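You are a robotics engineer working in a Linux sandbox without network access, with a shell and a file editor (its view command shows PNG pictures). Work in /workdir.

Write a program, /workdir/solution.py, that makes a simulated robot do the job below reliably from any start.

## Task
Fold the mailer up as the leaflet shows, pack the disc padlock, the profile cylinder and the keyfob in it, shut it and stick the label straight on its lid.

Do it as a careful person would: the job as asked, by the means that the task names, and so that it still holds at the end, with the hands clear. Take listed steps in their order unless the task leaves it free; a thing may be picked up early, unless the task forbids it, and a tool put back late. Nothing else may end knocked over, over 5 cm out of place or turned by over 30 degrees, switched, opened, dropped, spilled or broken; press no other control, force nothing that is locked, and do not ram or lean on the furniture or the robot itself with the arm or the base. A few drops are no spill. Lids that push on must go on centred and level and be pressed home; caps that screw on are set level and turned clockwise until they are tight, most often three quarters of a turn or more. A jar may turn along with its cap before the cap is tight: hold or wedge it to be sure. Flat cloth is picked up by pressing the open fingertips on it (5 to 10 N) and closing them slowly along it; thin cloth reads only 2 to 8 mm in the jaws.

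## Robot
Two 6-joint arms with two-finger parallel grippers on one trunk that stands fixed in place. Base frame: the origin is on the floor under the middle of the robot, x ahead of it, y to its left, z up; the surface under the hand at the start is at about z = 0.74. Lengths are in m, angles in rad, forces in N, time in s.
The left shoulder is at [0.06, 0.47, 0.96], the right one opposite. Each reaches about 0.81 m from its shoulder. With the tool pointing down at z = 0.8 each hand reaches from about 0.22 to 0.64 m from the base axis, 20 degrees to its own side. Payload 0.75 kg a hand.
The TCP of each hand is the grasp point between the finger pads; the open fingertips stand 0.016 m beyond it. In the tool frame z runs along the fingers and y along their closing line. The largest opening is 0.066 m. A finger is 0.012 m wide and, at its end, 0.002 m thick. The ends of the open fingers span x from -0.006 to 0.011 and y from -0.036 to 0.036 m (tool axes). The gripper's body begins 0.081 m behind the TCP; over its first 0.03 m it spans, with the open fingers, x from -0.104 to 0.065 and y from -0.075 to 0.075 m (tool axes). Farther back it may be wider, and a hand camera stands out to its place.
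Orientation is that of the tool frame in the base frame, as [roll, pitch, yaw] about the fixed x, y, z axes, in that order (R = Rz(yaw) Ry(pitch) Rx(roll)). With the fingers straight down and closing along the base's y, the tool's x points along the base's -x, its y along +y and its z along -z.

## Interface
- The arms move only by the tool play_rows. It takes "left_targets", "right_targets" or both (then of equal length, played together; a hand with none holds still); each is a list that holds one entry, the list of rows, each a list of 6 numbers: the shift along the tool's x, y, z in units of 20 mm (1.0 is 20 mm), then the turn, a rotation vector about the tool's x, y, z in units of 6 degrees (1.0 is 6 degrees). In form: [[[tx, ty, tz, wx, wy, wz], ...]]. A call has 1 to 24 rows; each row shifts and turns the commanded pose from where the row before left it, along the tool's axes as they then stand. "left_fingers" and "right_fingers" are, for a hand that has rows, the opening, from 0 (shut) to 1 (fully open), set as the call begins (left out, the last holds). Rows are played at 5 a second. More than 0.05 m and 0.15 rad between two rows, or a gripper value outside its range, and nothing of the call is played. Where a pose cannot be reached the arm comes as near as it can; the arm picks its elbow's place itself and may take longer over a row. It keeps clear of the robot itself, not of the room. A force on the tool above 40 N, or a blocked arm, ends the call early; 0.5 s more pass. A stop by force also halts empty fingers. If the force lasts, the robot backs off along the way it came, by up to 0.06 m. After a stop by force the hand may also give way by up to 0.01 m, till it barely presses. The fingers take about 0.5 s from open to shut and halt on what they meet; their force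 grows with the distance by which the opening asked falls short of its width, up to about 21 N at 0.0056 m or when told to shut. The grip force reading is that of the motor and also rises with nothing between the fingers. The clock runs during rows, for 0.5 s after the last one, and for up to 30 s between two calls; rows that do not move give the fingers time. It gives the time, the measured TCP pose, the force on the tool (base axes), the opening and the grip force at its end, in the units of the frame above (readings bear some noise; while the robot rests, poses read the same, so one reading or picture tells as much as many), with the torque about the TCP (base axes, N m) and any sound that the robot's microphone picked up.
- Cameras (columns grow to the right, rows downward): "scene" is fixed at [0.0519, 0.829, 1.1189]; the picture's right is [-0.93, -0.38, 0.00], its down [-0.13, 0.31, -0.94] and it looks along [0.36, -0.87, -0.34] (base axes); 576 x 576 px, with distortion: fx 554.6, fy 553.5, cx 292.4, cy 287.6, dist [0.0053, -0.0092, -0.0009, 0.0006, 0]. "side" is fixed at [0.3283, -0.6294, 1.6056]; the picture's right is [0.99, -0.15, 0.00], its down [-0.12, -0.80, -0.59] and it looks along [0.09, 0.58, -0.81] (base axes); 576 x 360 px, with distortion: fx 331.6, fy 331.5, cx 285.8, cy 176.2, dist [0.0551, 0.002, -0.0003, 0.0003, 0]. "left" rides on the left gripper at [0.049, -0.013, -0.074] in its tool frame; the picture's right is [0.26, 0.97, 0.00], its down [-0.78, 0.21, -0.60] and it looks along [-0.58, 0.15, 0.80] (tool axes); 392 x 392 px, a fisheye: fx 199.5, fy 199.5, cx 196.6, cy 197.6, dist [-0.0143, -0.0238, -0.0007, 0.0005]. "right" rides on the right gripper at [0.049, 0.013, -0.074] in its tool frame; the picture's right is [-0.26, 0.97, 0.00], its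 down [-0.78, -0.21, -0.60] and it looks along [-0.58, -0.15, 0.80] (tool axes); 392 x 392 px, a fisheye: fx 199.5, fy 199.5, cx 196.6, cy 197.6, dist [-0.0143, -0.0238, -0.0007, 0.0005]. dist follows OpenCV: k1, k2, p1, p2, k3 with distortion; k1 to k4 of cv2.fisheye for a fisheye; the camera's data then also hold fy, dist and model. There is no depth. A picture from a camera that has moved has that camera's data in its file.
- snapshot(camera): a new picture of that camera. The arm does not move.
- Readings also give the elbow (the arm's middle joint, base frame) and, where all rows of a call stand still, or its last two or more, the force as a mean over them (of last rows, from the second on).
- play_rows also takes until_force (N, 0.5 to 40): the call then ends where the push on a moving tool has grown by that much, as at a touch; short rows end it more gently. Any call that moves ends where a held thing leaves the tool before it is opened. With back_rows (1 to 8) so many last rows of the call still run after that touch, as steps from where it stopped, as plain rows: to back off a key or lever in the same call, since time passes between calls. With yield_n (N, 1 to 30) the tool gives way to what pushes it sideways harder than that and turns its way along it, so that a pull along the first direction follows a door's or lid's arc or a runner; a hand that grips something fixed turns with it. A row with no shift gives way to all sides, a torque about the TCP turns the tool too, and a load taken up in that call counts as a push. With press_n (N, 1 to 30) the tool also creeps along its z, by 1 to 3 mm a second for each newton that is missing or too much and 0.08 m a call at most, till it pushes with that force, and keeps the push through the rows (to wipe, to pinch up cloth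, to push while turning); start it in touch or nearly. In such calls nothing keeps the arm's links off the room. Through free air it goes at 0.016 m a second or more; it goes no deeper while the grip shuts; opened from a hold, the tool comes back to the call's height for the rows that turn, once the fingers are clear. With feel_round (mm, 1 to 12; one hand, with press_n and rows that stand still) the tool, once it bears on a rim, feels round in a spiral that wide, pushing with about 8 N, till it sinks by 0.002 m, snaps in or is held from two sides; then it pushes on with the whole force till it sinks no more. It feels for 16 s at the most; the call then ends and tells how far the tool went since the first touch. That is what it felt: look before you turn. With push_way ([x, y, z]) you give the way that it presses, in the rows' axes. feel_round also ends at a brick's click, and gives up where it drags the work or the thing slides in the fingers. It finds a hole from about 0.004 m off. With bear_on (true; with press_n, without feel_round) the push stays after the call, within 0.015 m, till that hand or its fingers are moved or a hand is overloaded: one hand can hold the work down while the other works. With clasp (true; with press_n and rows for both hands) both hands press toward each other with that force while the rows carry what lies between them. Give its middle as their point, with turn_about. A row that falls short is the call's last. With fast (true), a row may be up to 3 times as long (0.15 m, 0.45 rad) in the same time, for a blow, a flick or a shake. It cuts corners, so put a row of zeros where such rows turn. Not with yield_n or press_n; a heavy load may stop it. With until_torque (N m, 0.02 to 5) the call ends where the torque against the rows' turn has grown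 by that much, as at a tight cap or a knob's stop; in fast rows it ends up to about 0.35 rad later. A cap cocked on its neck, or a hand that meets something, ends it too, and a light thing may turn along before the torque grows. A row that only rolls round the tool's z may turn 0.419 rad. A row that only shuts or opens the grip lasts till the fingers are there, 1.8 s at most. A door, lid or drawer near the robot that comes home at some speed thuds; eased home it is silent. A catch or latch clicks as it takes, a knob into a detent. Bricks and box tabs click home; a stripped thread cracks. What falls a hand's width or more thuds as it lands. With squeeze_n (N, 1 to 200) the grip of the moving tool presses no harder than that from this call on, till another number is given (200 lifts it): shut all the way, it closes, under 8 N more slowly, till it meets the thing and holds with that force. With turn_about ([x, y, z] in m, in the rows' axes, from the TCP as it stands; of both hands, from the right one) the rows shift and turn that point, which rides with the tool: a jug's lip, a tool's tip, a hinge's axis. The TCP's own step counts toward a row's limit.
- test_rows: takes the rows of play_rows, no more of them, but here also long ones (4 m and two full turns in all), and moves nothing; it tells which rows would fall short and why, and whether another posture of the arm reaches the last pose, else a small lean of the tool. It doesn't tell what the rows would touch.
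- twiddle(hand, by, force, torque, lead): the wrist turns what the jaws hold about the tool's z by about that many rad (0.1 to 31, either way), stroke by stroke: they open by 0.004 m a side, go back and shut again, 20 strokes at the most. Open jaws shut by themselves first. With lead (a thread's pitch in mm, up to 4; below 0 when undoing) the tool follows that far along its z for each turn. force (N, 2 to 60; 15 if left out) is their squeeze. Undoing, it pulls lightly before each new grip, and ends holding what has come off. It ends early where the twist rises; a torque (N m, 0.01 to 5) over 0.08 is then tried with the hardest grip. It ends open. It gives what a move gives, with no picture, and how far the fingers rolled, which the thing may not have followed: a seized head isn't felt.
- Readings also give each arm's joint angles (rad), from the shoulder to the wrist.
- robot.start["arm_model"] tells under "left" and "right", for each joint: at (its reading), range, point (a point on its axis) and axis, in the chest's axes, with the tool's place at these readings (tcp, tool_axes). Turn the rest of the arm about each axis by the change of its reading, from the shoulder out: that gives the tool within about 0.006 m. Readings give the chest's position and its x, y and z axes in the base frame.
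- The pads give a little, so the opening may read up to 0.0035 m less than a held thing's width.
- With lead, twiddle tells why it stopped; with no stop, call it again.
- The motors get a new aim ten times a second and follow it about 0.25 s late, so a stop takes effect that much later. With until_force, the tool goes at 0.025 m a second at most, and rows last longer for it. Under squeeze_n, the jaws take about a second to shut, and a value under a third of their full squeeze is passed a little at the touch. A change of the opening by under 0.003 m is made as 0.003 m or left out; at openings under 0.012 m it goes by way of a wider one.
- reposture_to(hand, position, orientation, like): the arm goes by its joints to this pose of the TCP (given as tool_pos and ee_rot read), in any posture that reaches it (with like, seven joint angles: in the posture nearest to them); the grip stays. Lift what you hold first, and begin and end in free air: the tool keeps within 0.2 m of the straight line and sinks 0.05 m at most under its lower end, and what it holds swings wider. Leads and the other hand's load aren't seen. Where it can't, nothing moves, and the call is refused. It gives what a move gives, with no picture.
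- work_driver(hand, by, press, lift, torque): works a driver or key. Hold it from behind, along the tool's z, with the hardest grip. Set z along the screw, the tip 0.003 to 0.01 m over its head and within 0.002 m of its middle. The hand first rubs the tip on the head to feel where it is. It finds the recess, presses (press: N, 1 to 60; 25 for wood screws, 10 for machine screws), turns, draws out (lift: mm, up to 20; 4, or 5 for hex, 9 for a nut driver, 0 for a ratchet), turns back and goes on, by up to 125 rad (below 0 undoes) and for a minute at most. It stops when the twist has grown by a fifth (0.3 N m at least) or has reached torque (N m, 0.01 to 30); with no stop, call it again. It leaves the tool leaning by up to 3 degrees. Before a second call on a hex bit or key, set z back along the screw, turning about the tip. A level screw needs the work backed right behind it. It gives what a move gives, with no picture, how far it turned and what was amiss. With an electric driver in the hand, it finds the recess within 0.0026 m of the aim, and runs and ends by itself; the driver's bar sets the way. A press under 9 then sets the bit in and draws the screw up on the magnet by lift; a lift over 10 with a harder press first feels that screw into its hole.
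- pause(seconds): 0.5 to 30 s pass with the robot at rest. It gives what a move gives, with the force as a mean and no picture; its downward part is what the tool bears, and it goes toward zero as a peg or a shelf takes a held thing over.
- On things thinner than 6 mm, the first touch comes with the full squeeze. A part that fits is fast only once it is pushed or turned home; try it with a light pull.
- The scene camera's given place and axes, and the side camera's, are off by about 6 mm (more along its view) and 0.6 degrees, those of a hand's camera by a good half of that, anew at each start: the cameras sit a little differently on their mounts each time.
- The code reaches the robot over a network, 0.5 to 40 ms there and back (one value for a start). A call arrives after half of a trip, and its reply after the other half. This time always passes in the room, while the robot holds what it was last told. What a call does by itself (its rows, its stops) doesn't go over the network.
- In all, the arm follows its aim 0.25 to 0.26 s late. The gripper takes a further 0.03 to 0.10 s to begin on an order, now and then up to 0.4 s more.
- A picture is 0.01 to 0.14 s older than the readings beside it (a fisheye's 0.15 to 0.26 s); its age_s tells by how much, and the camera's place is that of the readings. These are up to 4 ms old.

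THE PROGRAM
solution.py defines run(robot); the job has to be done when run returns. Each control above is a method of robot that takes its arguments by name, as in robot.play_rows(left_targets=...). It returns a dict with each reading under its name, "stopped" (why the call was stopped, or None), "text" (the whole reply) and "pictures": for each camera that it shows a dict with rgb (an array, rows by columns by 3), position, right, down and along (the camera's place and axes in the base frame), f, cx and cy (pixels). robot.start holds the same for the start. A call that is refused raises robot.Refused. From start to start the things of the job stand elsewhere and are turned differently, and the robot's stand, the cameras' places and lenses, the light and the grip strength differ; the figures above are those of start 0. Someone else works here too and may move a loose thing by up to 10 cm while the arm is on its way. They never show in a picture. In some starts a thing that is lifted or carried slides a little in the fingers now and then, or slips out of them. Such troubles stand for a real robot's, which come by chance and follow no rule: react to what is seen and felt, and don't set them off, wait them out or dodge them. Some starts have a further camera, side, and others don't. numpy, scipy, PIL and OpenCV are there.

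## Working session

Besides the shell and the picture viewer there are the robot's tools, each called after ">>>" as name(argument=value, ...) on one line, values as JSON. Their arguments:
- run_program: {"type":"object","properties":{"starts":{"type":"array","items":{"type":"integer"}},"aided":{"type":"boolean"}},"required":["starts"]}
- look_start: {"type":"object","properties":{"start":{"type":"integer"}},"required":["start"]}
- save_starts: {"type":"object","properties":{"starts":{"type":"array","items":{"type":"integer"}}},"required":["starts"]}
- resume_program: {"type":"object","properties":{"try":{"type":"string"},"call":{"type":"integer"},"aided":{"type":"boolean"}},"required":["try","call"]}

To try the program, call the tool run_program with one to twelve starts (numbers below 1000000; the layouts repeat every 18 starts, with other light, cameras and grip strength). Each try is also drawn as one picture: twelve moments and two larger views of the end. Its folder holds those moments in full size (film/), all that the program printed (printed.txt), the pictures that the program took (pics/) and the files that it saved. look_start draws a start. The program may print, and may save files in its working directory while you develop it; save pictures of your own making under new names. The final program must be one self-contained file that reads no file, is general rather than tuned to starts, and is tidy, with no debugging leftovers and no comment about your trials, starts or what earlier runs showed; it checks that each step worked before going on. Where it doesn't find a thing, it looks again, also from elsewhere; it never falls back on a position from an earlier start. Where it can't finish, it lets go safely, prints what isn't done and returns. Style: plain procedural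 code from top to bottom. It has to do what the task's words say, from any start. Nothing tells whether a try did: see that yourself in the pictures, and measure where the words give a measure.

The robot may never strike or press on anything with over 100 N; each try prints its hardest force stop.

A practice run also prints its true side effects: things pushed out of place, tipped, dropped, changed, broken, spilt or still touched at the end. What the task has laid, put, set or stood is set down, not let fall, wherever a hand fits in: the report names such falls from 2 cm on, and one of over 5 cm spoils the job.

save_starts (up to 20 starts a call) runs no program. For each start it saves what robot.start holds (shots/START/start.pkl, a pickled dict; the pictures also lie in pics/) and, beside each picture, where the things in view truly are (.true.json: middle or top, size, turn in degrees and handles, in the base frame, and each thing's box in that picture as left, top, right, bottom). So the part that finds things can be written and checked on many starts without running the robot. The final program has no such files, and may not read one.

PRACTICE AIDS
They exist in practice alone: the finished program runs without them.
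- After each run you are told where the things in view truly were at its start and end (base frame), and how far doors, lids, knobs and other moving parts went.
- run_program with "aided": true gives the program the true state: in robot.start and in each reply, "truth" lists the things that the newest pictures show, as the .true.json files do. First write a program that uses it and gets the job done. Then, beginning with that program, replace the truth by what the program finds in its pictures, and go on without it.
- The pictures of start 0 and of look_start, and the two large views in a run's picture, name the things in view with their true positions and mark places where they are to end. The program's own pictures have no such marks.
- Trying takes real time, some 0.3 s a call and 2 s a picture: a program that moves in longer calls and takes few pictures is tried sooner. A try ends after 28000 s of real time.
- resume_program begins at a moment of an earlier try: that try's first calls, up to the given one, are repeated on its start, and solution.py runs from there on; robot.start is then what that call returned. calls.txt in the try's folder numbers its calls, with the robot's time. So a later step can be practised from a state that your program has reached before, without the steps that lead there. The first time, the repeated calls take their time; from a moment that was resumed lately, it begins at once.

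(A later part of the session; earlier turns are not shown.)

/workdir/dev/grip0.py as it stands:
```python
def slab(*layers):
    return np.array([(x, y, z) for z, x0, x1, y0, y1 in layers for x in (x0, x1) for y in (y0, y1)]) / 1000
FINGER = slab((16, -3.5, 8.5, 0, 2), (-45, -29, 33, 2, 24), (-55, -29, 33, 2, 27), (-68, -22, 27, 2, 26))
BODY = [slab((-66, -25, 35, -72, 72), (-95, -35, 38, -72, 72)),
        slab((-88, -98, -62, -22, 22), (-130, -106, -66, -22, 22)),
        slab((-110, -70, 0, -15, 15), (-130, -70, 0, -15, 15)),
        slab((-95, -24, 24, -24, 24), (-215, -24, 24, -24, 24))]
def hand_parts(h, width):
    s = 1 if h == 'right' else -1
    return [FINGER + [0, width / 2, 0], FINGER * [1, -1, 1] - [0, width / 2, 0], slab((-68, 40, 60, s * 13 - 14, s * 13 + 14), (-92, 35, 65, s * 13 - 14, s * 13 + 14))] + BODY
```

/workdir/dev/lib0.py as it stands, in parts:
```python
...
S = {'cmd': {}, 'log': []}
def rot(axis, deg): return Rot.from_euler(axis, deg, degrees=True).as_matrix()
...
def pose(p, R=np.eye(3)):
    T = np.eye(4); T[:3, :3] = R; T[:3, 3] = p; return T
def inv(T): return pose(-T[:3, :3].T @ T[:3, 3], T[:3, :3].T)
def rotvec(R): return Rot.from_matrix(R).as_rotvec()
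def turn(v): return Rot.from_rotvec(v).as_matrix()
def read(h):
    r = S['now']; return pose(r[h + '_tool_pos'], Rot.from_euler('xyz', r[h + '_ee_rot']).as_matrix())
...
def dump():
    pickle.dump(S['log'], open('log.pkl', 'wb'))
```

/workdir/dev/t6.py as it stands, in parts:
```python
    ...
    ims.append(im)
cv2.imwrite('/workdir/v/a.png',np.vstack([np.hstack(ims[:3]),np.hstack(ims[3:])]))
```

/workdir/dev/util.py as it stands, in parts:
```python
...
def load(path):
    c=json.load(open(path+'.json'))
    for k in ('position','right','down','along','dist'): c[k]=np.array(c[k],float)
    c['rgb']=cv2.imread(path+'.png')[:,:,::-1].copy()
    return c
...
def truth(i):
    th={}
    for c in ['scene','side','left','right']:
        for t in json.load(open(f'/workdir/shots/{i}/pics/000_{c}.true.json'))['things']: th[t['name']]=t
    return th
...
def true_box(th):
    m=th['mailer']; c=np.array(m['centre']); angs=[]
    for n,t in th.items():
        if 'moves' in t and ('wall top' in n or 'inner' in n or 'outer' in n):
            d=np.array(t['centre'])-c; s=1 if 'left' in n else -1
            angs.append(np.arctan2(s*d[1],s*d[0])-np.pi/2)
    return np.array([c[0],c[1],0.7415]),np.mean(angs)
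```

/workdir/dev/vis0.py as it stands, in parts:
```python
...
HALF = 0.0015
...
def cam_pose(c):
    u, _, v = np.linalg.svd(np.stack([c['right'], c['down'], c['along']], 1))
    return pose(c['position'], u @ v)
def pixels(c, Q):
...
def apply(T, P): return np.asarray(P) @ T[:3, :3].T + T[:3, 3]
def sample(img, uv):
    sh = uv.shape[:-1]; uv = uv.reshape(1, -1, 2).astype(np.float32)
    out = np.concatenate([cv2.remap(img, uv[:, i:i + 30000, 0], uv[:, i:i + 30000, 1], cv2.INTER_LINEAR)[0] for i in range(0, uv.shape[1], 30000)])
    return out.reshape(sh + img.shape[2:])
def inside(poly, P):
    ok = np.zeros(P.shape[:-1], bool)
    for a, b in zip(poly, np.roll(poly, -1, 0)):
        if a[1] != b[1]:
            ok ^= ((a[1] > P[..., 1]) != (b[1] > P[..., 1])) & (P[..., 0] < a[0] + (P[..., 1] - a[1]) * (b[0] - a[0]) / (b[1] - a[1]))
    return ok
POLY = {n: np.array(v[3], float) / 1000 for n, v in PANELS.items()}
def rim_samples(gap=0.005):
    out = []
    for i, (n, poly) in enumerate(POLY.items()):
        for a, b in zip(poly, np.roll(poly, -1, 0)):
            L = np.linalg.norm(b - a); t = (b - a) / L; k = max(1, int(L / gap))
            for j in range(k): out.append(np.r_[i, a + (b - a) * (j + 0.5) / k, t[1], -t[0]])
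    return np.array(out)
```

View /workdir/v/cal1.png

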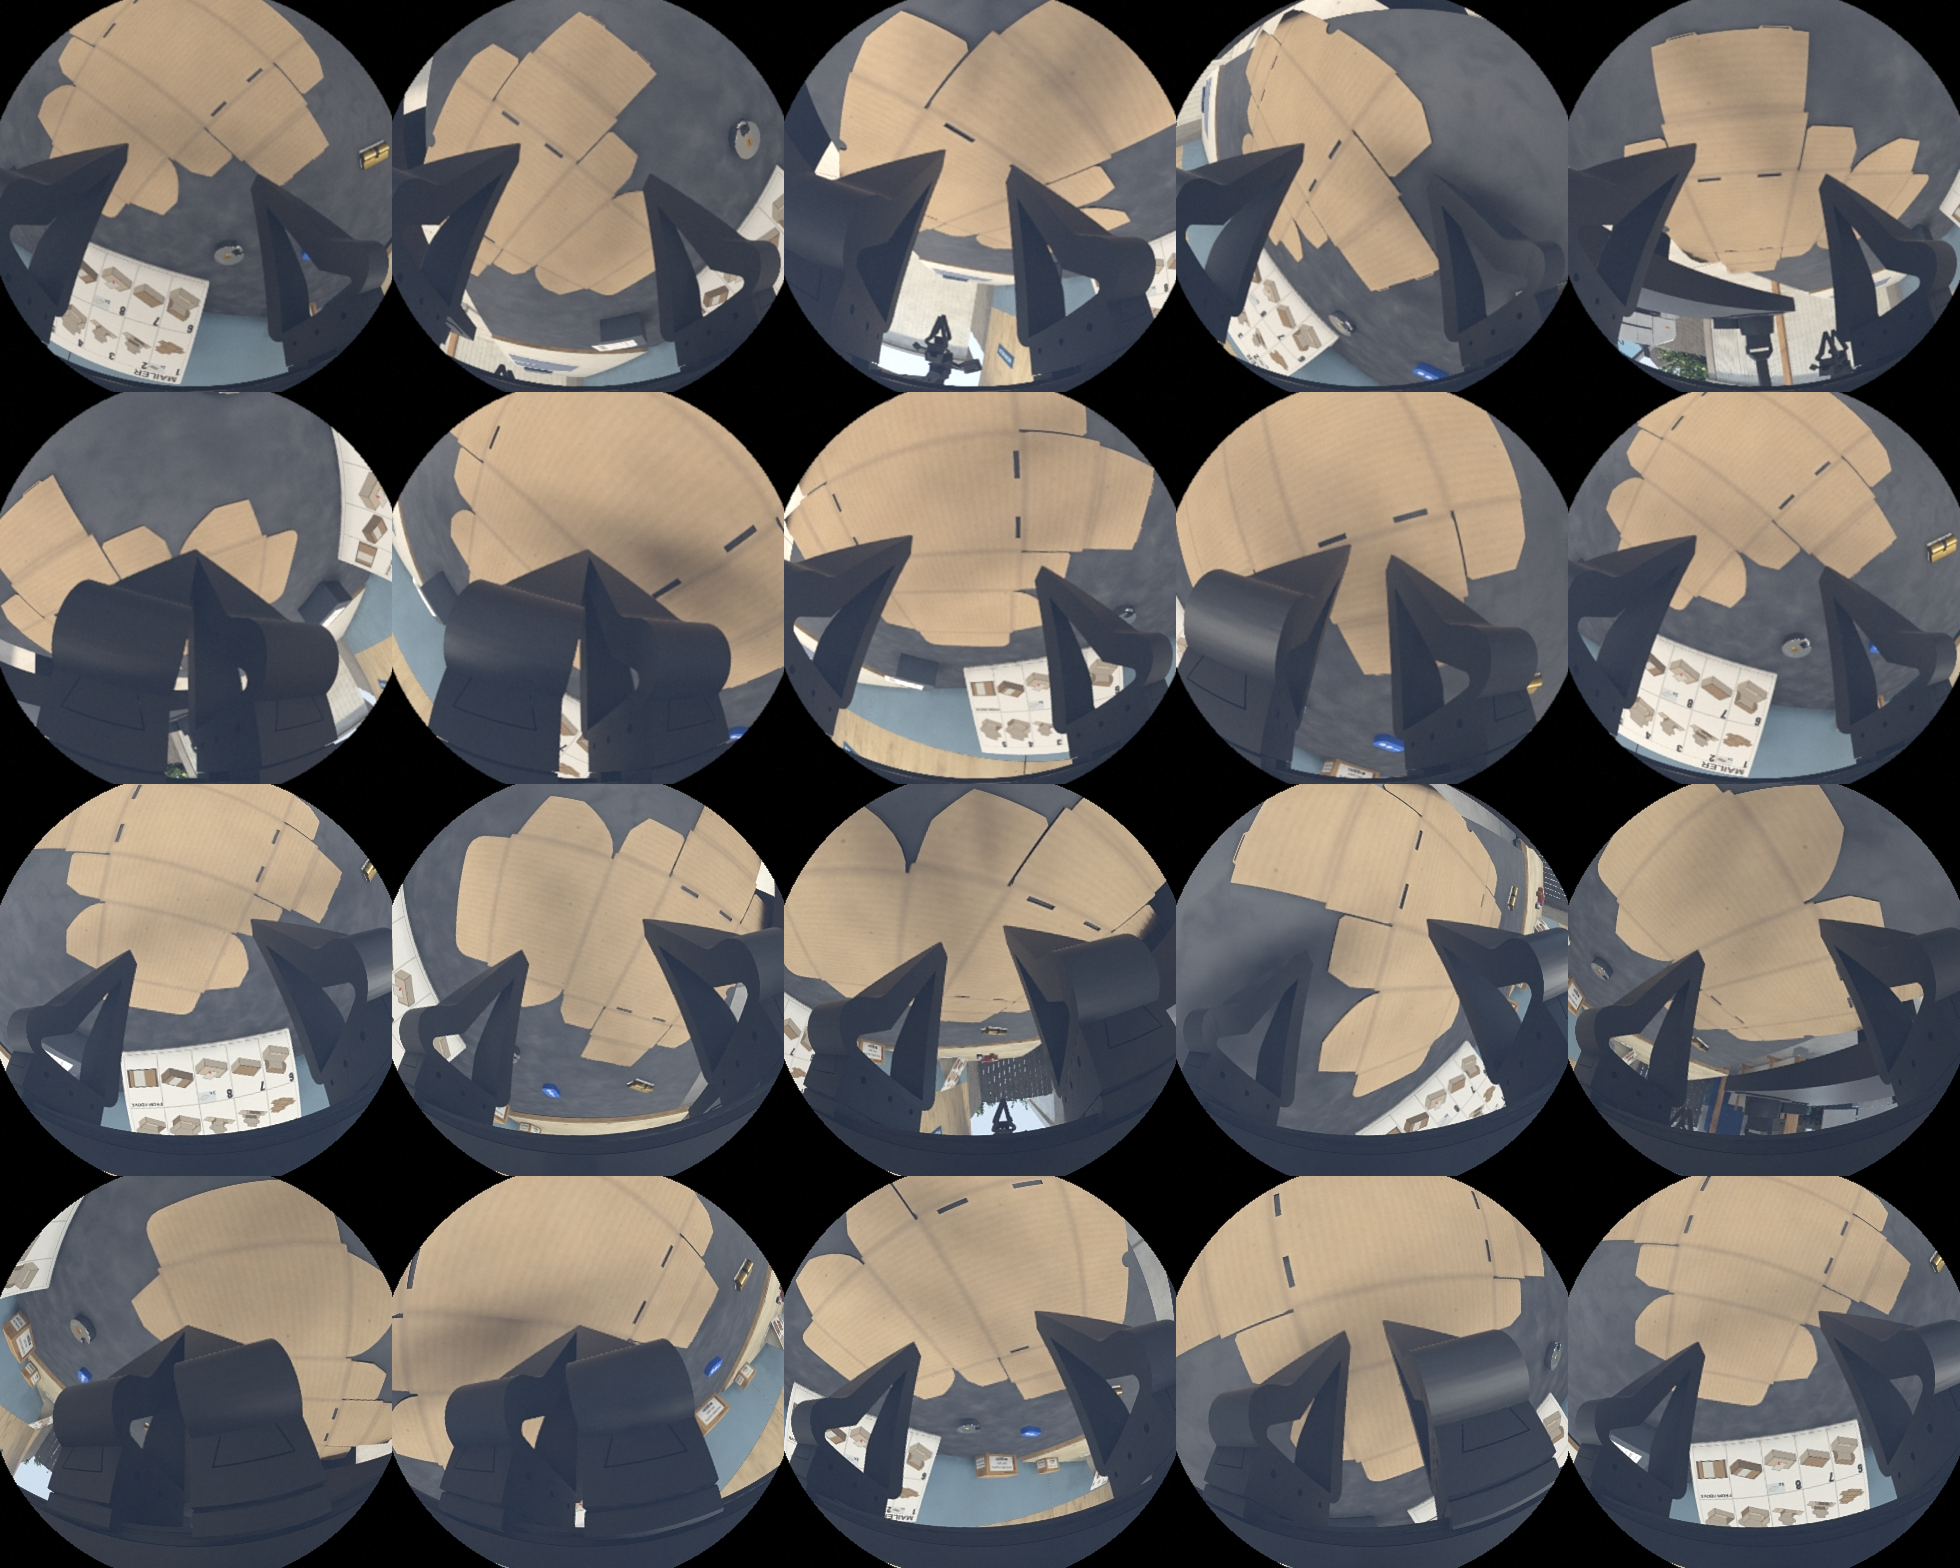

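```bash
mkdir -p /workdir/dev && cd /workdir/dev && cat > t7.py <<'EOF'
exec(open('lib0.py').read()); exec(open('vis0.py').read()); exec(open('grip0.py').read()); exec(open('kin0.py').read())
from util import truth, true_box
from scipy.optimize import least_squares
RIM=rim_samples(0.004); names=list(POLY)
P2=RIM[:,1:3]; N2=RIM[:,3:5]
free=np.ones(len(RIM),bool)
for n in names: free&=~inside(POLY[n],P2+N2*0.006)
P2=P2[free];N2=N2[free]
def fmask(c,h,tool,w):
    T=inv(cam_pose(c))@tool; m=np.zeros((392,392),np.uint8); cv2.circle(m,(196,196),198,1,-1)
    for part in hand_parts(h,w)[:2]+[slab((-66,-25,25,-72,72),(-70,-25,25,-72,72))]:
        t=np.linspace(0,1,9)[:,None,None,None]
        P=(part[:,None]*t+part[None]*(1-t)).reshape(-1,3); Q=apply(T,P); Q=Q[Q[:,2]>-0.002]
        cv2.fillConvexPoly(m,cv2.convexHull(pixels(c,Q).astype(np.int32)),0)
    return cv2.erode(m,np.ones((11,11),np.uint8))
def fit(c,T,mask):  # T camera<-box
    rgb=cv2.GaussianBlur(c['rgb'].astype(np.float32),(0,0),0.7)
    f=rgb[...,0]*1.0+rgb[...,1]*0.3-rgb[...,2]*0.8
    for rng in (25,15,8,5,3,3):
        eye=inv(T)[:3,3]; far=((P2-eye[:2])*N2).sum(1)>0
        P=np.c_[P2,np.where(far,HALF,-HALF)]; N=np.c_[N2,0*far]; Tn=np.c_[-N2[:,1],N2[:,0],0*far]
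        uv=pixels(c,apply(T,P)); t=pixels(c,apply(T,P+Tn*1e-3))-uv; o=pixels(c,apply(T,P+N*1e-3))-uv
        n=np.c_[t[:,1],-t[:,0]]; n/=np.linalg.norm(n,axis=1)[:,None]+1e-9; n*=np.sign((n*o).sum(1))[:,None]
        s=np.arange(-rng-1,rng+1.1,0.5); L=uv[:,None]+s[None,:,None]*n[:,None]; v=sample(f,L); mm=sample(mask,L)
        g=(v[:,:-4]-v[:,4:])*mm[:,2:-2]; s=s[2:-2]; k=(g*np.exp(-(s/rng)**2*0.5)).argmax(1); k=np.clip(k,1,len(s)-2); i=np.arange(len(k))
        d=s[k]+0.25*(g[i,k+1]-g[i,k-1])/np.maximum(2*g[i,k]-g[i,k+1]-g[i,k-1],1e-3)
        ok=(g[i,k]>12)&(sample(mask,uv)>0)&(np.abs(d)<rng)
        tgt=uv+d[:,None]*n
        def res(x): return ((pixels(c,apply(T@pose(x[:3],turn(x[3:])),P[ok]))-tgt[ok])*n[ok]).sum(1)
        r=least_squares(res,np.zeros(6),loss='cauchy',f_scale=max(0.4,rng/8),x_scale=[.01]*3+[.05]*3)
        T=T@pose(r.x[:3],turn(r.x[3:]))
    return T,r.fun,tgt[ok],P[ok],n[ok]
if __name__=='__main__':
  out=[]
  for st in (1,8,11,14):
    log=pickle.load(open(f'/workdir/runs/008_start{st}/log.pkl','rb'))
    p,a=true_box(truth(st)); B=pose(p,rot('z',np.degrees(a)))
    ims=[]
    for e in log:
        if e[0]=='snap':
            c=e[2]; h=e[1]; C=cam_pose(c); S['now']=e[3]; tool=read(h); mask=fmask(c,h,tool,e[3][h+'_gripper_width'])
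            T,r,tgt,P,n=fit(c,inv(C)@B,mask)
            Ct=B@inv(T);  toolt=Ct@inv(C)@tool
            print(st,h[0],len(r),'med %.2f'%np.median(abs(r)),'tcp err',np.round(1000*(toolt[:3,3]-tool[:3,3]),1),'rot base',np.round(np.degrees(rotvec(toolt[:3,:3]@tool[:3,:3].T)),1),'tool',np.round(np.degrees(rotvec(tool[:3,:3].T@toolt[:3,:3])),1))
            out.append(dict(st=st,h=h,c=c,now=e[3],T=T,B=B,mask=mask,tgt=tgt,P=P,n=n,r=r))
            im=c['rgb'][:,:,::-1].copy(); im[mask==0]//=2
            for u in pixels(c,apply(T,P)): cv2.circle(im,(int((u[0]+.5)),int((u[1]+.5))),1,(0,255,0),-1)
            ims.append(im)
    cv2.imwrite(f'/workdir/v/a{st}.png',np.vstack([np.hstack(ims[i:i+5]) for i in range(0,20,5)]))
  pickle.dump(out,open('/workdir/v/fits.pkl','wb'))
EOF
python3 t7.py
```

```text
1 l 188 med 0.31 tcp err [ 6.9  8.3 -7.6] rot base [ 5.   1.1 -1.8] tool [-5.   1.4  1.6]
1 l 148 med 0.29 tcp err [ 6.1 10.8 -5.9] rot base [ 3.1  0.1 -1.7] tool [0.1 3.1 1.7]
1 l 84 med 0.14 tcp err [-1.8 -1.2 -7.7] rot base [ 1.9  1.4 -4.4] tool [3.4 1.9 3.1]
1 l 117 med 0.11 tcp err [-5.2 -5.1 -7.1] rot base [-0.3  0.8 -5.2] tool [0.3 3.9 3.5]
1 l 165 med 0.30 tcp err [-1.   1.4 -9.7] rot base [ 2.9  0.9 -2.9] tool [3.3 1.1 2.4]
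1 l 130 med 0.27 tcp err [-1.2 -0.5 -9.9] rot base [ 3.4  0.6 -2.7] tool [3.4 0.3 2.7]
1 l 60 med 0.23 tcp err [ -7.6  -7.4 -21.1] rot base [ 2.5  0.9 -1.2] tool [-2.2  1.6  1. ]
1 l 72 med 0.19 tcp err [ 5.9  9.1 -8.8] rot base [ 4.4 -0.2 -2.5] tool [-2.3  3.2  3.1]
1 l 0 med nan tcp err [ -63.9 -147.1 -126. ] rot base [ 11.4 -54.4 -78.3] tool [  2.7 -26.9  92.2]
1 l 188 med 0.32 tcp err [ 6.9  8.2 -7.4] rot base [ 5.   1.1 -1.7] tool [-5.   1.3  1.5]
1 r 224 med 0.33 tcp err [6.4 4.2 2.7] rot base [-2.7 -2.6  5.3] tool [ 2.7 -1.7 -5.7]
1 r 187 med 0.32 tcp err [-1.7  4.   2.8] rot base [-1.8 -2.1  5.5] tool [ 2.1  1.8 -5.5]
1 r 104 med 0.22 tcp err [-6.7  5.9 11.8] rot base [-3.1 -1.3  7.3] tool [-2.5  3.1 -7. ]
1 r 154 med 0.19 tcp err [-6.9  1.9  3.3] rot base [-1.3 -3.7  6.5] tool [ 1.3  1.3 -7.3]
1 r 112 med 0.38 tcp err [-8.2  0.7 -2.2] rot base [-1.7 -3.1  6.9] tool [-0.6  1.6 -7.6]
1 r 102 med 0.28 tcp err [-8.5  3.5 -1.4] rot base [-3.4 -3.1  6.5] tool [-1.8  1.3 -7.7]
1 r 65 med 0.12 tcp err [-4.6  4.6  3.4] rot base [-2.6 -3.7  6. ] tool [ 1.5 -0.  -7.4]
1 r 165 med 0.26 tcp err [-2.8  3.1  3.6] rot base [-2.  -3.6  6.8] tool [ 1.7 -0.6 -7.7]
1 r 58 med 0.15 tcp err [-0.2  4.5  2.5] rot base [-3.3 -3.6  6.6] tool [ 2.3 -2.6 -7.4]
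1 r 228 med 0.34 tcp err [6.  5.2 3.1] rot base [-2.9 -2.6  5.3] tool [ 2.9 -1.7 -5.6]
8 l 202 med 0.21 tcp err [ 1.3  0.3 -2. ] rot base [ 4.2 -3.  -2.8] tool [-4.2 -2.4  3.2]
8 l 131 med 0.32 tcp err [3.1 3.5 0.1] rot base [ 4.4 -2.5 -3.2] tool [-2.6  4.4  3.2]
8 l 131 med 0.32 tcp err [-8.6  4.  -6.6] rot base [ 2.8 -1.8 -6.2] tool [1.5 2.8 6.3]
8 l 170 med 0.55 tcp err [-7.   4.5  2.6] rot base [ 1.6  3.6 -6.7] tool [-1.6  7.   2.8]
8 l 176 med 0.26 tcp err [ 0.4  5.1 -4.7] rot base [ 3.4 -1.2 -5.2] tool [2.7 2.2 5.3]
8 l 120 med 0.19 tcp err [12.6  3.5 -8.3] rot base [ 2.6  2.1 -5.4] tool [ 4.  -2.2  4.3]
8 l 58 med 0.17 tcp err [-35.7  19.6  25. ] rot base [ 7.5 -3.9 -1.7] tool [-7.1 -1.8  4.5]
8 l 142 med 0.40 tcp err [-1.6 -0.7 -0.1] rot base [ 4.1 -2.8 -4. ] tool [-3.4  1.3  5.3]
8 l 61 med 0.16 tcp err [-2.  -1.4 -2.8] rot base [ 3.9 -2.3 -5.4] tool [-3.2 -2.3  5.9]
8 l 201 med 0.25 tcp err [ 1.4  0.3 -2.1] rot base [ 4.1 -3.  -2.8] tool [-4.1 -2.5  3.3]
8 r 193 med 0.15 tcp err [-1.3  3.2  4. ] rot base [3.5 0.2 0.5] tool [-3.5  0.3 -0.5]
8 r 139 med 0.28 tcp err [0.3 5.8 1.8] rot base [3.3 0.6 0.3] tool [-0.6 -3.3 -0.3]
8 r 155 med 0.24 tcp err [ 6.9 -3.7  3.5] rot base [ 1.3 -2.2 -1.9] tool [ 2.9 -1.3  0.6]
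8 r 178 med 0.23 tcp err [ 7.  -8.6 -3.7] rot base [ 0.1 -2.3 -2.3] tool [-0.1 -3.2  0.3]
8 r 190 med 0.14 tcp err [3.9 1.7 4.5] rot base [ 2.6 -1.7 -1. ] tool [ 3.2 -0.8  0.3]
8 r 138 med 0.22 tcp err [ 0.7 -0.3  3.3] rot base [ 3.  -3.2 -0.7] tool [ 4.4  0.8 -0.3]
8 r 64 med 0.15 tcp err [ 4.3 -7.6  2.4] rot base [ 2.2 -3.5 -1.5] tool [-1.9 -4.  -0.2]
8 r 164 med 0.33 tcp err [ 4.6 -0.8  4.2] rot base [3.2 0.5 0.3] tool [-2.6 -2.   0.3]
8 r 92 med 0.28 tcp err [ 5.6 -0.6  3. ] rot base [ 2.7 -0.7 -1.3] tool [-2.9  0.4  1. ]
8 r 202 med 0.15 tcp err [-1.5  2.8  4.1] rot base [3.5 0.2 0.5] tool [-3.5  0.3 -0.5]
11 l 227 med 0.32 tcp err [ 4.6 -4.5 -4.9] rot base [-0.6 -0.7 -0.7] tool [ 0.6 -0.5  0.8]
11 l 171 med 0.37 tcp err [ 3.6 -4.4 -4.6] rot base [-0.5 -0.4 -0.4] tool [-0.4 -0.5  0.4]
11 l 95 med 0.12 tcp err [ 1.7 -3.7 -3.7] rot base [ 0.8 -1.1 -0.2] tool [-0.9  0.8  0.7]
11 l 138 med 0.20 tcp err [-0.7  0.8 -4.3] rot base [ 1.2 -0.9 -0. ] tool [-1.2 -0.6  0.6]
11 l 96 med 0.29 tcp err [-1.8 -4.4 -7.8] rot base [ 0.3 -2.8 -0.6] tool [-1.7  1.8  1.5]
11 l 82 med 0.18 tcp err [-1.7 -6.5 -4.4] rot base [ 0.5 -2.8 -0.3] tool [-1.2  2.1  1.5]
11 l 64 med 0.13 tcp err [ 3.3 -5.1 -2.8] rot base [ 0.  -1.2 -0.2] tool [ 0.  -1.   0.8]
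11 l 161 med 0.30 tcp err [ 1.8 -3.8 -3.2] rot base [-0.9 -1.  -1.2] tool [ 0.3 -1.3  1.2]
11 l 56 med 0.14 tcp err [-2.7 -6.8 -3. ] rot base [ 1.7 -4.9 -0.4] tool [ 0.7 -4.7  2. ]
11 l 229 med 0.32 tcp err [ 4.7 -4.8 -4.3] rot base [-0.5 -0.7 -0.7] tool [ 0.5 -0.5  0.8]
11 r 206 med 0.28 tcp err [-2.5  8.9 -5.2] rot base [-1.3 -3.4  0.9] tool [ 1.3 -3.2 -1.5]
11 r 138 med 0.27 tcp err [-0.5 -4.3 -5.3] rot base [-0.2 -3.6  1.6] tool [ 3.6  0.2 -1.6]
11 r 83 med 0.12 tcp err [ -4.3  -3.6 -10.9] rot base [-1.9 -2.7  2.9] tool [ 0.9  1.9 -3.9]
11 r 97 med 0.41 tcp err [-17.4   6.6 -33.8] rot base [ -0.  -15.3   1. ] tool [ -0.1 -11.2 -10.6]
11 r 165 med 0.21 tcp err [  0.8  -1.9 -10.1] rot base [-2.2 -3.4  2.1] tool [ 0.6  3.3 -3.2]
11 r 103 med 0.23 tcp err [ 2.9  0.1 -8.4] rot base [-2.2 -2.9  1.3] tool [-0.3  2.7 -2.7]
11 r 61 med 0.23 tcp err [ -9.1  11.7 -13.7] rot base [ 0.6 -3.2  1.6] tool [-0.9 -2.  -2.8]
11 r 97 med 0.15 tcp err [-7.8  4.2 -5. ] rot base [-0.6 -3.6  2.7] tool [ 2.  -1.9 -3.6]
11 r 39 med 0.11 tcp err [-4.6  9.6 -2. ] rot base [-2.8 -3.8  0.1] tool [ 0.7 -4.5 -1.4]
11 r 204 med 0.28 tcp err [-2.4  9.  -5.6] rot base [-1.3 -3.4  1. ] tool [ 1.3 -3.2 -1.5]
14 l 180 med 0.25 tcp err [ 2.   4.8 -1.1] rot base [0.3 0.8 1.6] tool [-0.3  0.5 -1.7]
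14 l 134 med 0.61 tcp err [ 8.7 -0.1  2.8] rot base [-0.3  2.8  2. ] tool [ 2.8 -0.3 -2. ]
14 l 143 med 0.34 tcp err [ 4.3 -1.   5.8] rot base [-0.5  2.2  1.8] tool [ 1.  -0.5 -2.7]
14 l 168 med 0.22 tcp err [ 7.3  0.9 -2. ] rot base [-1.4  1.1  1.9] tool [ 1.4 -0.4 -2.1]
14 l 166 med 0.27 tcp err [ 0.6 -2.3  0.7] rot base [-0.9  1.5  1.6] tool [ 0.1 -1.2 -2. ]
14 l 143 med 0.30 tcp err [-2.8  0.3 -1.7] rot base [-1.8  0.3  1.4] tool [-1.5 -0.6 -1.6]
14 l 59 med 0.13 tcp err [ 5.   2.2 -1.1] rot base [-0.1  1.7  1.9] tool [-0.3  0.6 -2.5]
14 l 140 med 0.29 tcp err [ 9.7  5.5 -2.4] rot base [-0.4  1.4  1.7] tool [ 0.7  0.6 -2. ]
14 l 82 med 0.36 tcp err [ 4.8  5.  -2.9] rot base [-0.   1.5  2. ] tool [-0.3  0.7 -2.4]
14 l 201 med 0.22 tcp err [ 1.8  4.4 -0.7] rot base [-0.   1.   1.7] tool [ 0.   0.7 -1.8]
14 r 212 med 0.36 tcp err [ 7.5 -9.7 -2.5] rot base [-3.1  1.3 -1.6] tool [3.1 1.  1.8]
14 r 123 med 0.22 tcp err [ 1.2 -8.8 -1.2] rot base [-1.9  0.  -1.5] tool [-0.   1.9  1.5]
14 r 132 med 0.25 tcp err [ 0.3 -6.  -2.9] rot base [-1.2  2.3  0.3] tool [-2.2  1.2  0.9]
14 r 186 med 0.29 tcp err [ 2.5 -1.6  0.3] rot base [0.5 2.8 0.6] tool [-0.5  2.6  1.4]
14 r 163 med 0.26 tcp err [ 1.3 -6.4 -3.3] rot base [-1.8  2.3 -0.9] tool [-2.6  0.2  1.7]
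14 r 116 med 0.23 tcp err [15.2 -6.5 -5.5] rot base [-0.5  6.7  0.6] tool [-4.4 -4.7  2.2]
14 r 65 med 0.18 tcp err [ -3.9 -13.6   4.7] rot base [-4.5  1.8 -1.9] tool [4.7 1.  1.8]
14 r 69 med 0.33 tcp err [ 2.5 -1.8 -0.3] rot base [-4.9  0.6 -2.9] tool [3.7 3.8 2.1]
14 r 52 med 0.18 tcp err [ 2.2 -6.2 -2.5] rot base [-4.7  0.3 -0.3] tool [ 4.1 -2.2  0.4]
14 r 221 med 0.30 tcp err [ 7.6 -8.9 -2.9] rot base [-3.1  1.3 -1.5] tool [3.1 1.  1.7]
numpy/_core/fromnumeric.py:3860: RuntimeWarning: Mean of empty slice.
  return _methods._mean(a, axis=axis, dtype=dtype,
numpy/_core/_methods.py:144: RuntimeWarning: invalid value encountered in scalar divide
  ret = ret.dtype.type(ret / rcount)
```

View /workdir/v/a8.png

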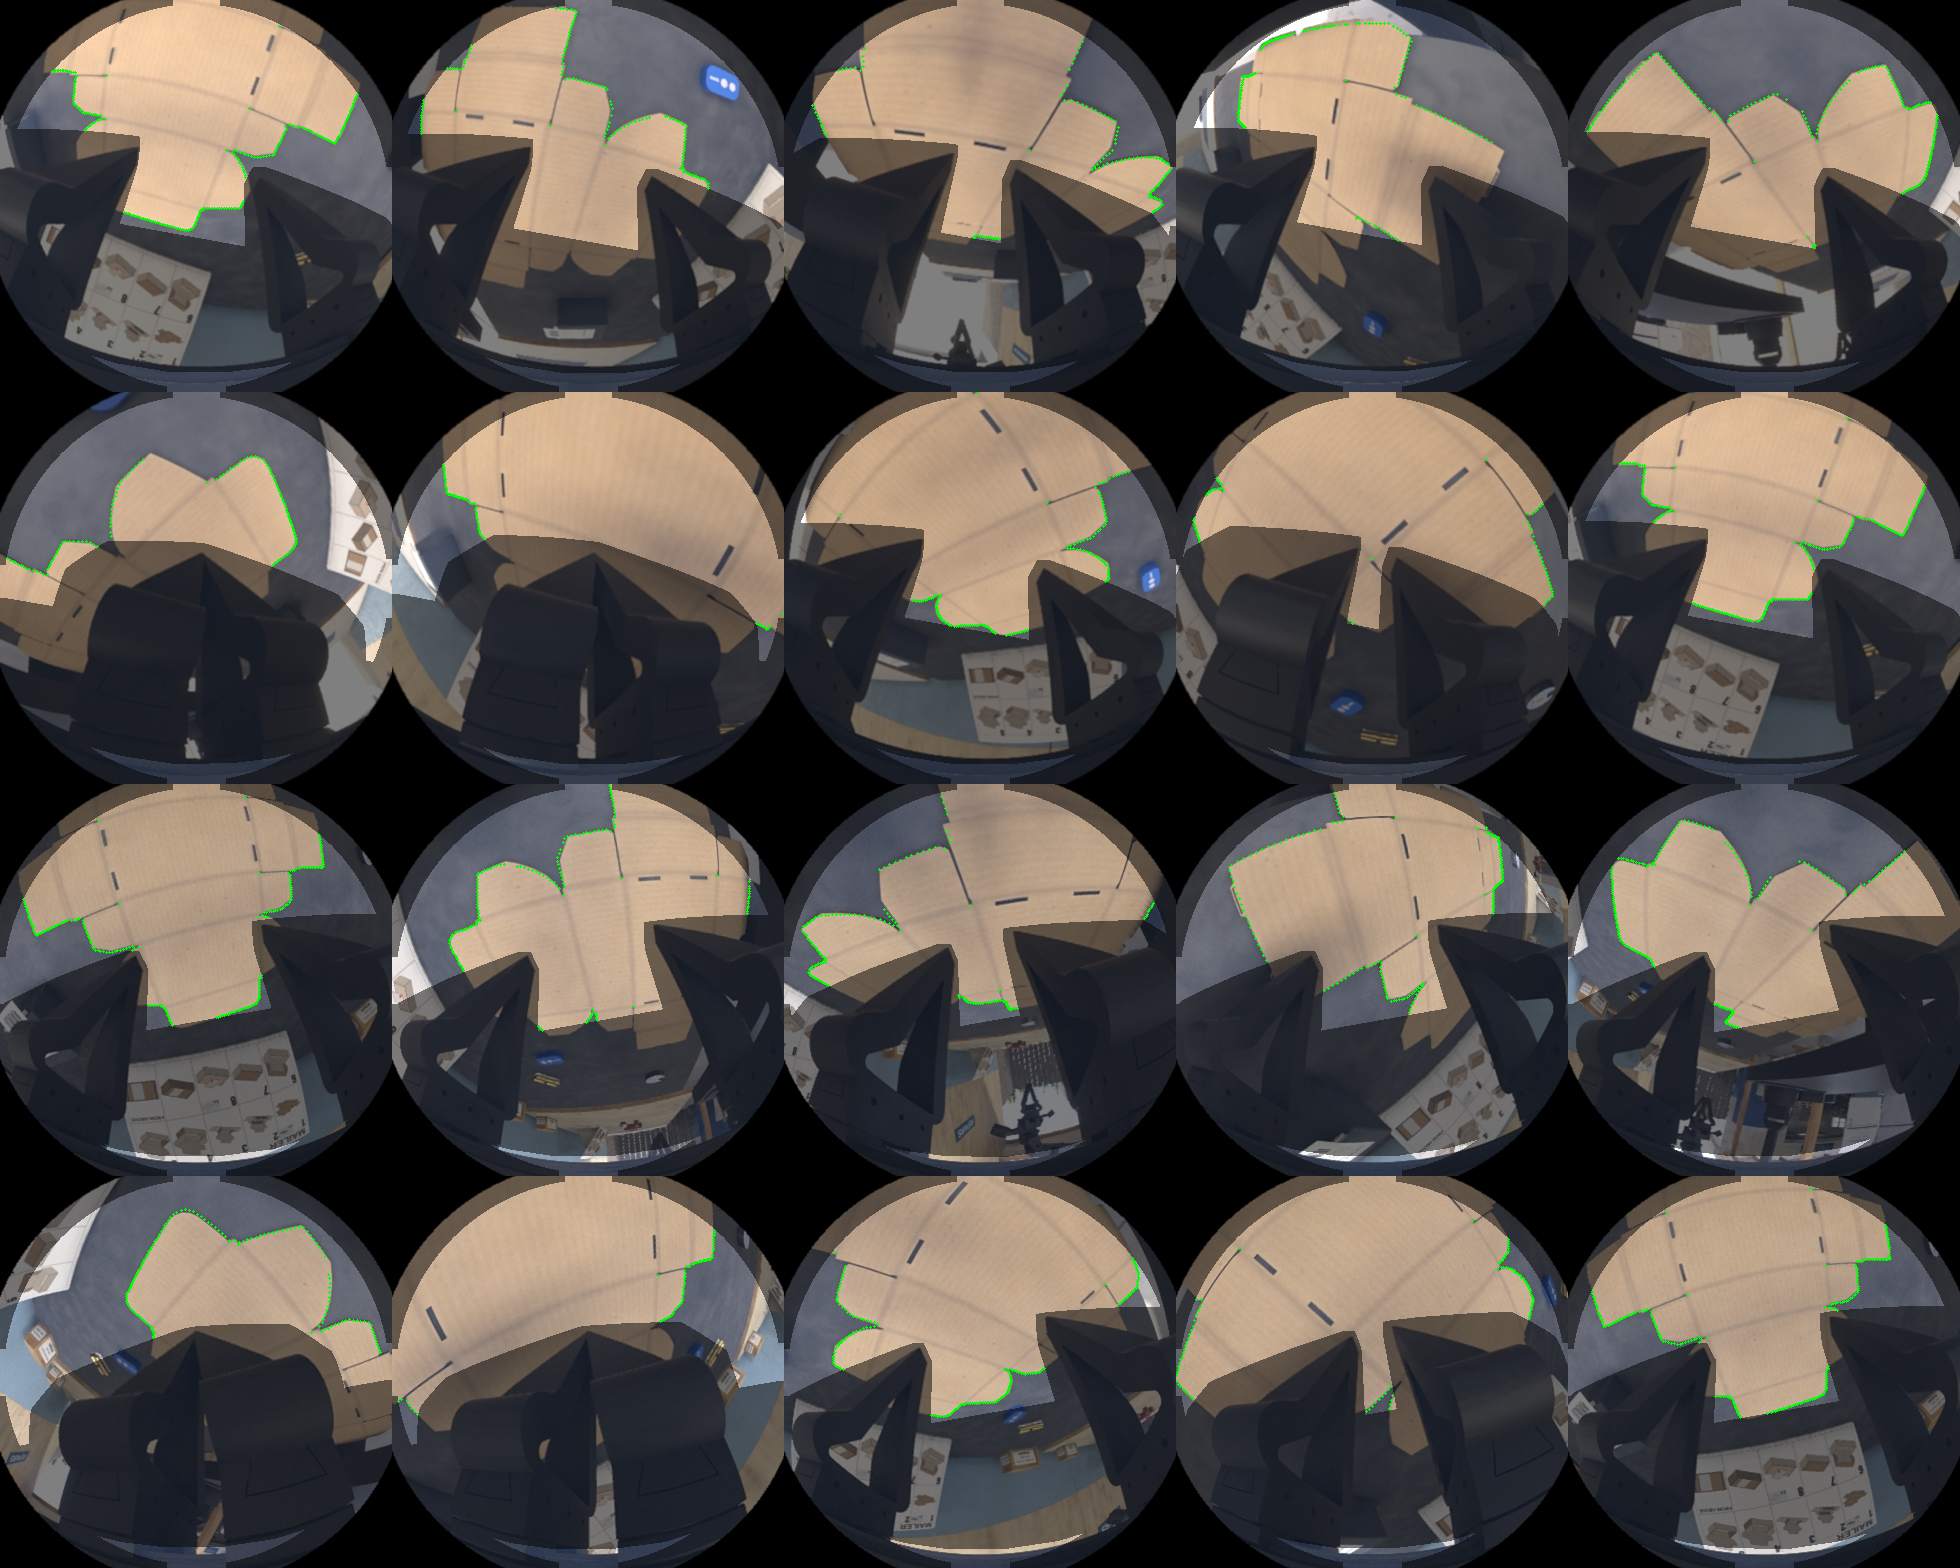

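```bash
cd /workdir/dev && cat > t8.py <<'EOF'
exec(open('t7.py').read().split("if __name__")[0])
out=pickle.load(open('/workdir/v/fits.pkl','rb'))
sc=4
xs=np.arange(-140*sc,320*sc)/sc; ys=np.arange(-10*sc,260*sc)/sc
X,Y=np.meshgrid(xs,ys); acc=np.zeros(X.shape); W=np.zeros(X.shape)+1e-9
for o in out:
    if len(o['r'])<90 or np.median(abs(o['r']))>0.36: continue
    c=o['c']; rgb=c['rgb'].astype(np.float32); f=rgb[...,0]+0.3*rgb[...,1]-0.8*rgb[...,2]
    f=(f-np.percentile(f[o['mask']>0],5))/(np.percentile(f[o['mask']>0],80)-np.percentile(f[o['mask']>0],5))
    eye=inv(o['T'])[:3,3]
    for sg in (1,-1):
        P=np.stack([X/1000,sg*Y/1000,0*X+0.0015],-1); uv=pixels(c,apply(o['T'],P)).astype(np.float32)
        d=np.linalg.norm(P-eye,axis=-1); w=(eye[2]/d)**10/d**4*cv2.remap(o['mask'],uv[...,0],uv[...,1],cv2.INTER_NEAREST)
        acc+=w*cv2.remap(f,uv[...,0],uv[...,1],cv2.INTER_CUBIC); W+=w
A=acc/W; np.save('/workdir/v/rect.npy',A)
im=cv2.cvtColor(np.clip(A*220,0,255).astype(np.uint8),cv2.COLOR_GRAY2BGR)
for x in range(-140,320,10): 
    cv2.line(im,((x+140)*sc,0),((x+140)*sc,8),(0,255,255),1)
    if x%20==0: cv2.putText(im,str(x),((x+140)*sc-10,22),0,0.45,(0,0,255),1)
for y in range(0,260,10):
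    cv2.line(im,(0,(y+10)*sc),(8,(y+10)*sc),(0,255,255),1); cv2.putText(im,str(y),(10,(y+10)*sc+4),0,0.4,(0,0,255),1)
for n,p in POLY.items():
    for v in p: cv2.circle(im,(int((v[0]*1000+140)*sc),int((v[1]*1000+10)*sc)),2,(0,0,255),-1)
cv2.imwrite('/workdir/v/a.png',im)
EOF
python3 t8.py
```

```text
(no output)
```

View /workdir/v/a.png

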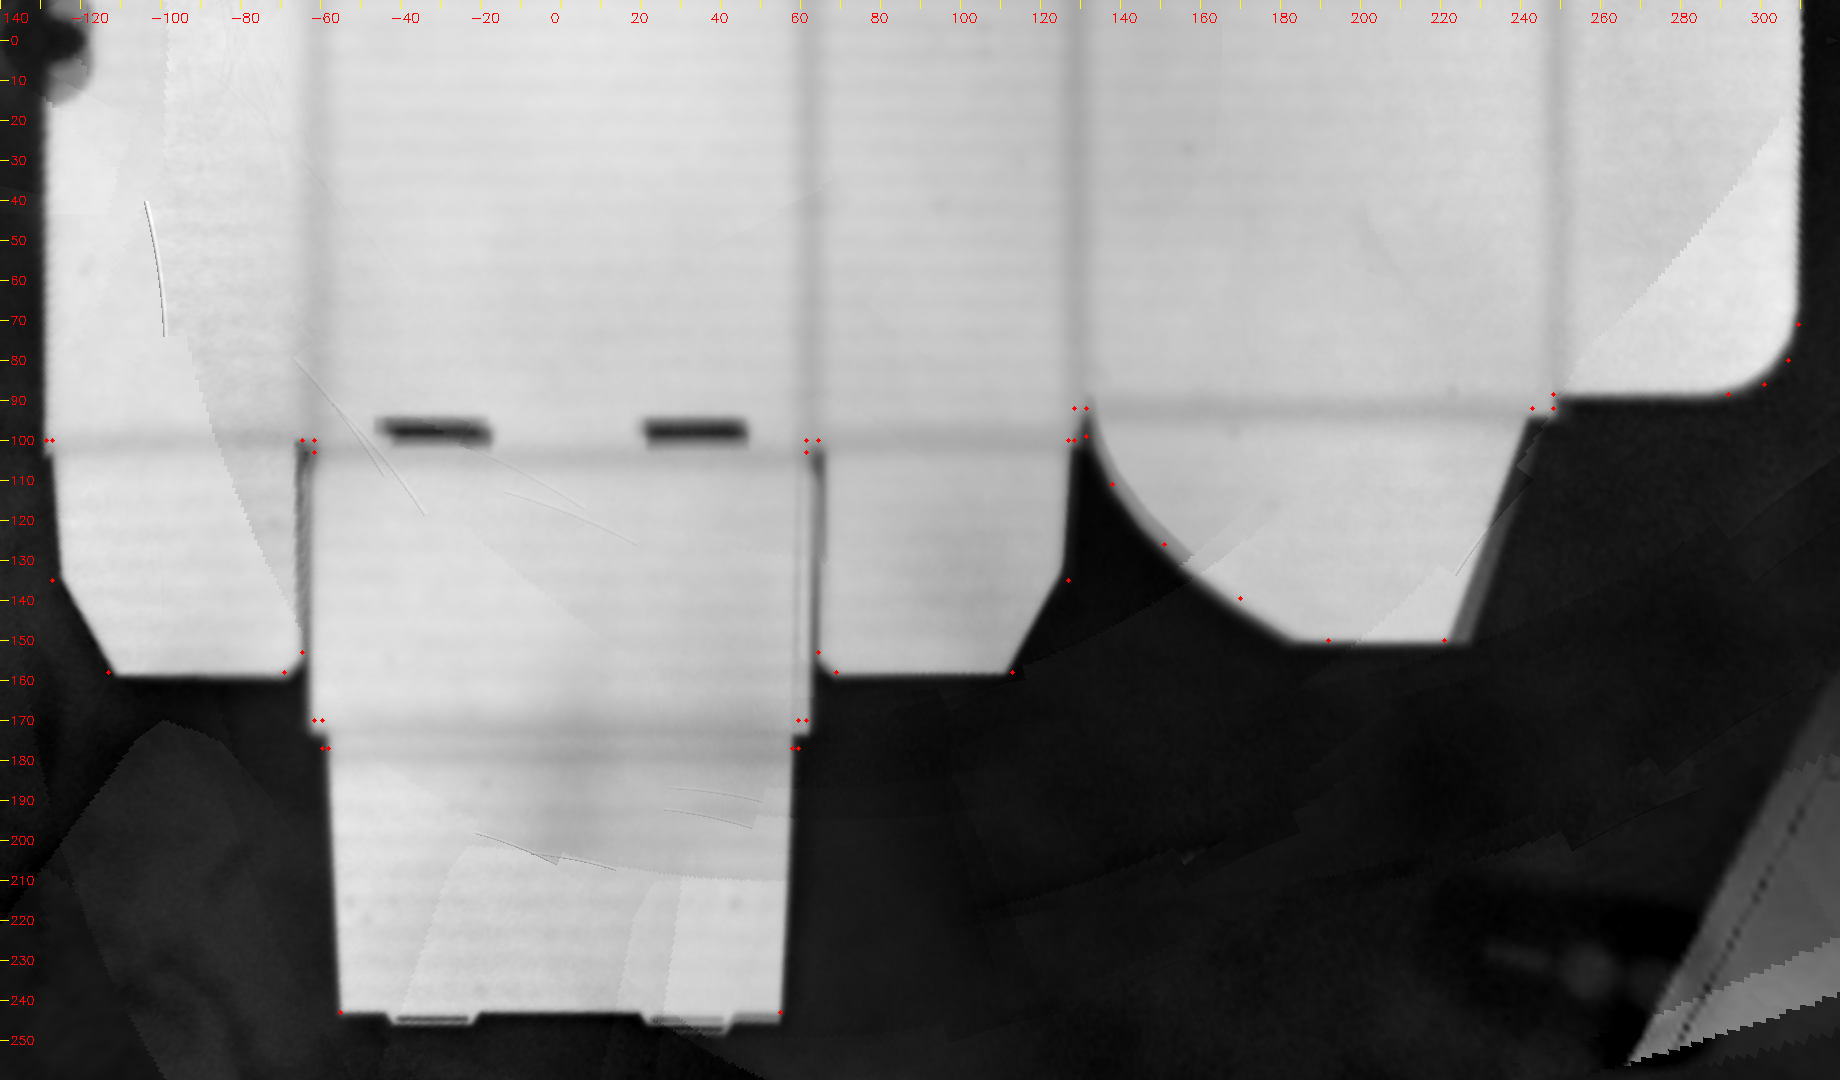

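```bash
cd /workdir/dev && cat > t9.py <<'EOF'
exec(open('t7.py').read().split("if __name__")[0])
out=pickle.load(open('/workdir/v/fits.pkl','rb'))
# max over views of same width for finger silhouettes
from collections import defaultdict
G=defaultdict(list)
for o in out:
    G[(o['st'],o['h'],round(o['now'][o['h']+'_gripper_width'],2))].append(o)
print({k:[x['now'][x['h']+'_gripper_width'] for x in v][:1] for k,v in G.items()})
ims=[]
for k in [(1,'left',0.07),(1,'left',0.0),(1,'right',0.07),(1,'right',0.03)]:
    m=np.max([o['c']['rgb'] for o in G[k]],0)[:,:,::-1]; o=G[k][0]; c=o['c']; h=o['h']; S['now']=o['now']
    im=cv2.resize(np.clip(m*1.6,0,255).astype(np.uint8),None,fx=2.4,fy=2.4,interpolation=cv2.INTER_CUBIC)
    T=inv(cam_pose(c))@read(h); print(np.round(inv(T),4), c['f'],c['cx'],c['cy'])
    for part in hand_parts(h,o['now'][h+'_gripper_width'])[:2]:
        for u in pixels(c,apply(T,part)): cv2.circle(im,(int((u[0]+.5)*2.4),int((u[1]+.5)*2.4)),2,(0,0,255),-1)
    ims.append(im)
cv2.imwrite('/workdir/v/a.png',np.vstack([np.hstack(ims[:2]),np.hstack(ims[2:])]))
EOF
python3 t9.py
```

```text
{(1, 'left', 0.07): [0.0661], (1, 'left', 0.03): [0.033], (1, 'left', 0.0): [0.0], (1, 'left', 0.02): [0.0196], (1, 'right', 0.07): [0.0661], (1, 'right', 0.03): [0.033], (1, 'right', 0.0): [0.0], (1, 'right', 0.02): [0.0199], (8, 'left', 0.07): [0.0661], (8, 'left', 0.03): [0.0329], (8, 'left', 0.0): [0.0], (8, 'left', 0.02): [0.0202], (8, 'right', 0.07): [0.0661], (8, 'right', 0.03): [0.0329], (8, 'right', 0.0): [0.0], (8, 'right', 0.02): [0.02], (11, 'left', 0.07): [0.0661], (11, 'left', 0.03): [0.0331], (11, 'left', 0.0): [0.0], (11, 'left', 0.02): [0.02], (11, 'right', 0.07): [0.0661], (11, 'right', 0.03): [0.0331], (11, 'right', 0.0): [0.0], (11, 'right', 0.02): [0.0197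], (14, 'left', 0.07): [0.066], (14, 'left', 0.03): [0.033], (14, 'left', 0.0): [0.0], (14, 'left', 0.02): [0.0196], (14, 'right', 0.07): [0.066], (14, 'right', 0.03): [0.033], (14, 'right', 0.0): [0.0], (14, 'right', 0.02): [0.0195]}
[[ 0.2575 -0.776  -0.5758  0.0479]
 [ 0.9663  0.2066  0.1537 -0.0122]
 [-0.0003 -0.596   0.803  -0.0743]
 [ 0.      0.      0.      1.    ]] 199.5 196.6 197.6
[[ 0.2563 -0.7755 -0.577   0.0495]
 [ 0.9666  0.2063  0.1521 -0.013 ]
 [ 0.0011 -0.5967  0.8024 -0.0742]
 [ 0.      0.      0.      1.    ]] 199.5 196.6 197.6
[[-0.2563 -0.7759 -0.5764  0.0497]
 [ 0.9666 -0.2049 -0.154   0.0128]
 [ 0.0013 -0.5966  0.8025 -0.0738]
 [ 0.      0.      0.      1.    ]] 199.5 196.6 197.6
[[-0.2562 -0.776  -0.5763  0.0501]
 [ 0.9666 -0.2057 -0.1528  0.0133]
 [-0.     -0.5962  0.8028 -0.0734]
 [ 0.      0.      0.      1.    ]] 199.5 196.6 197.6
```

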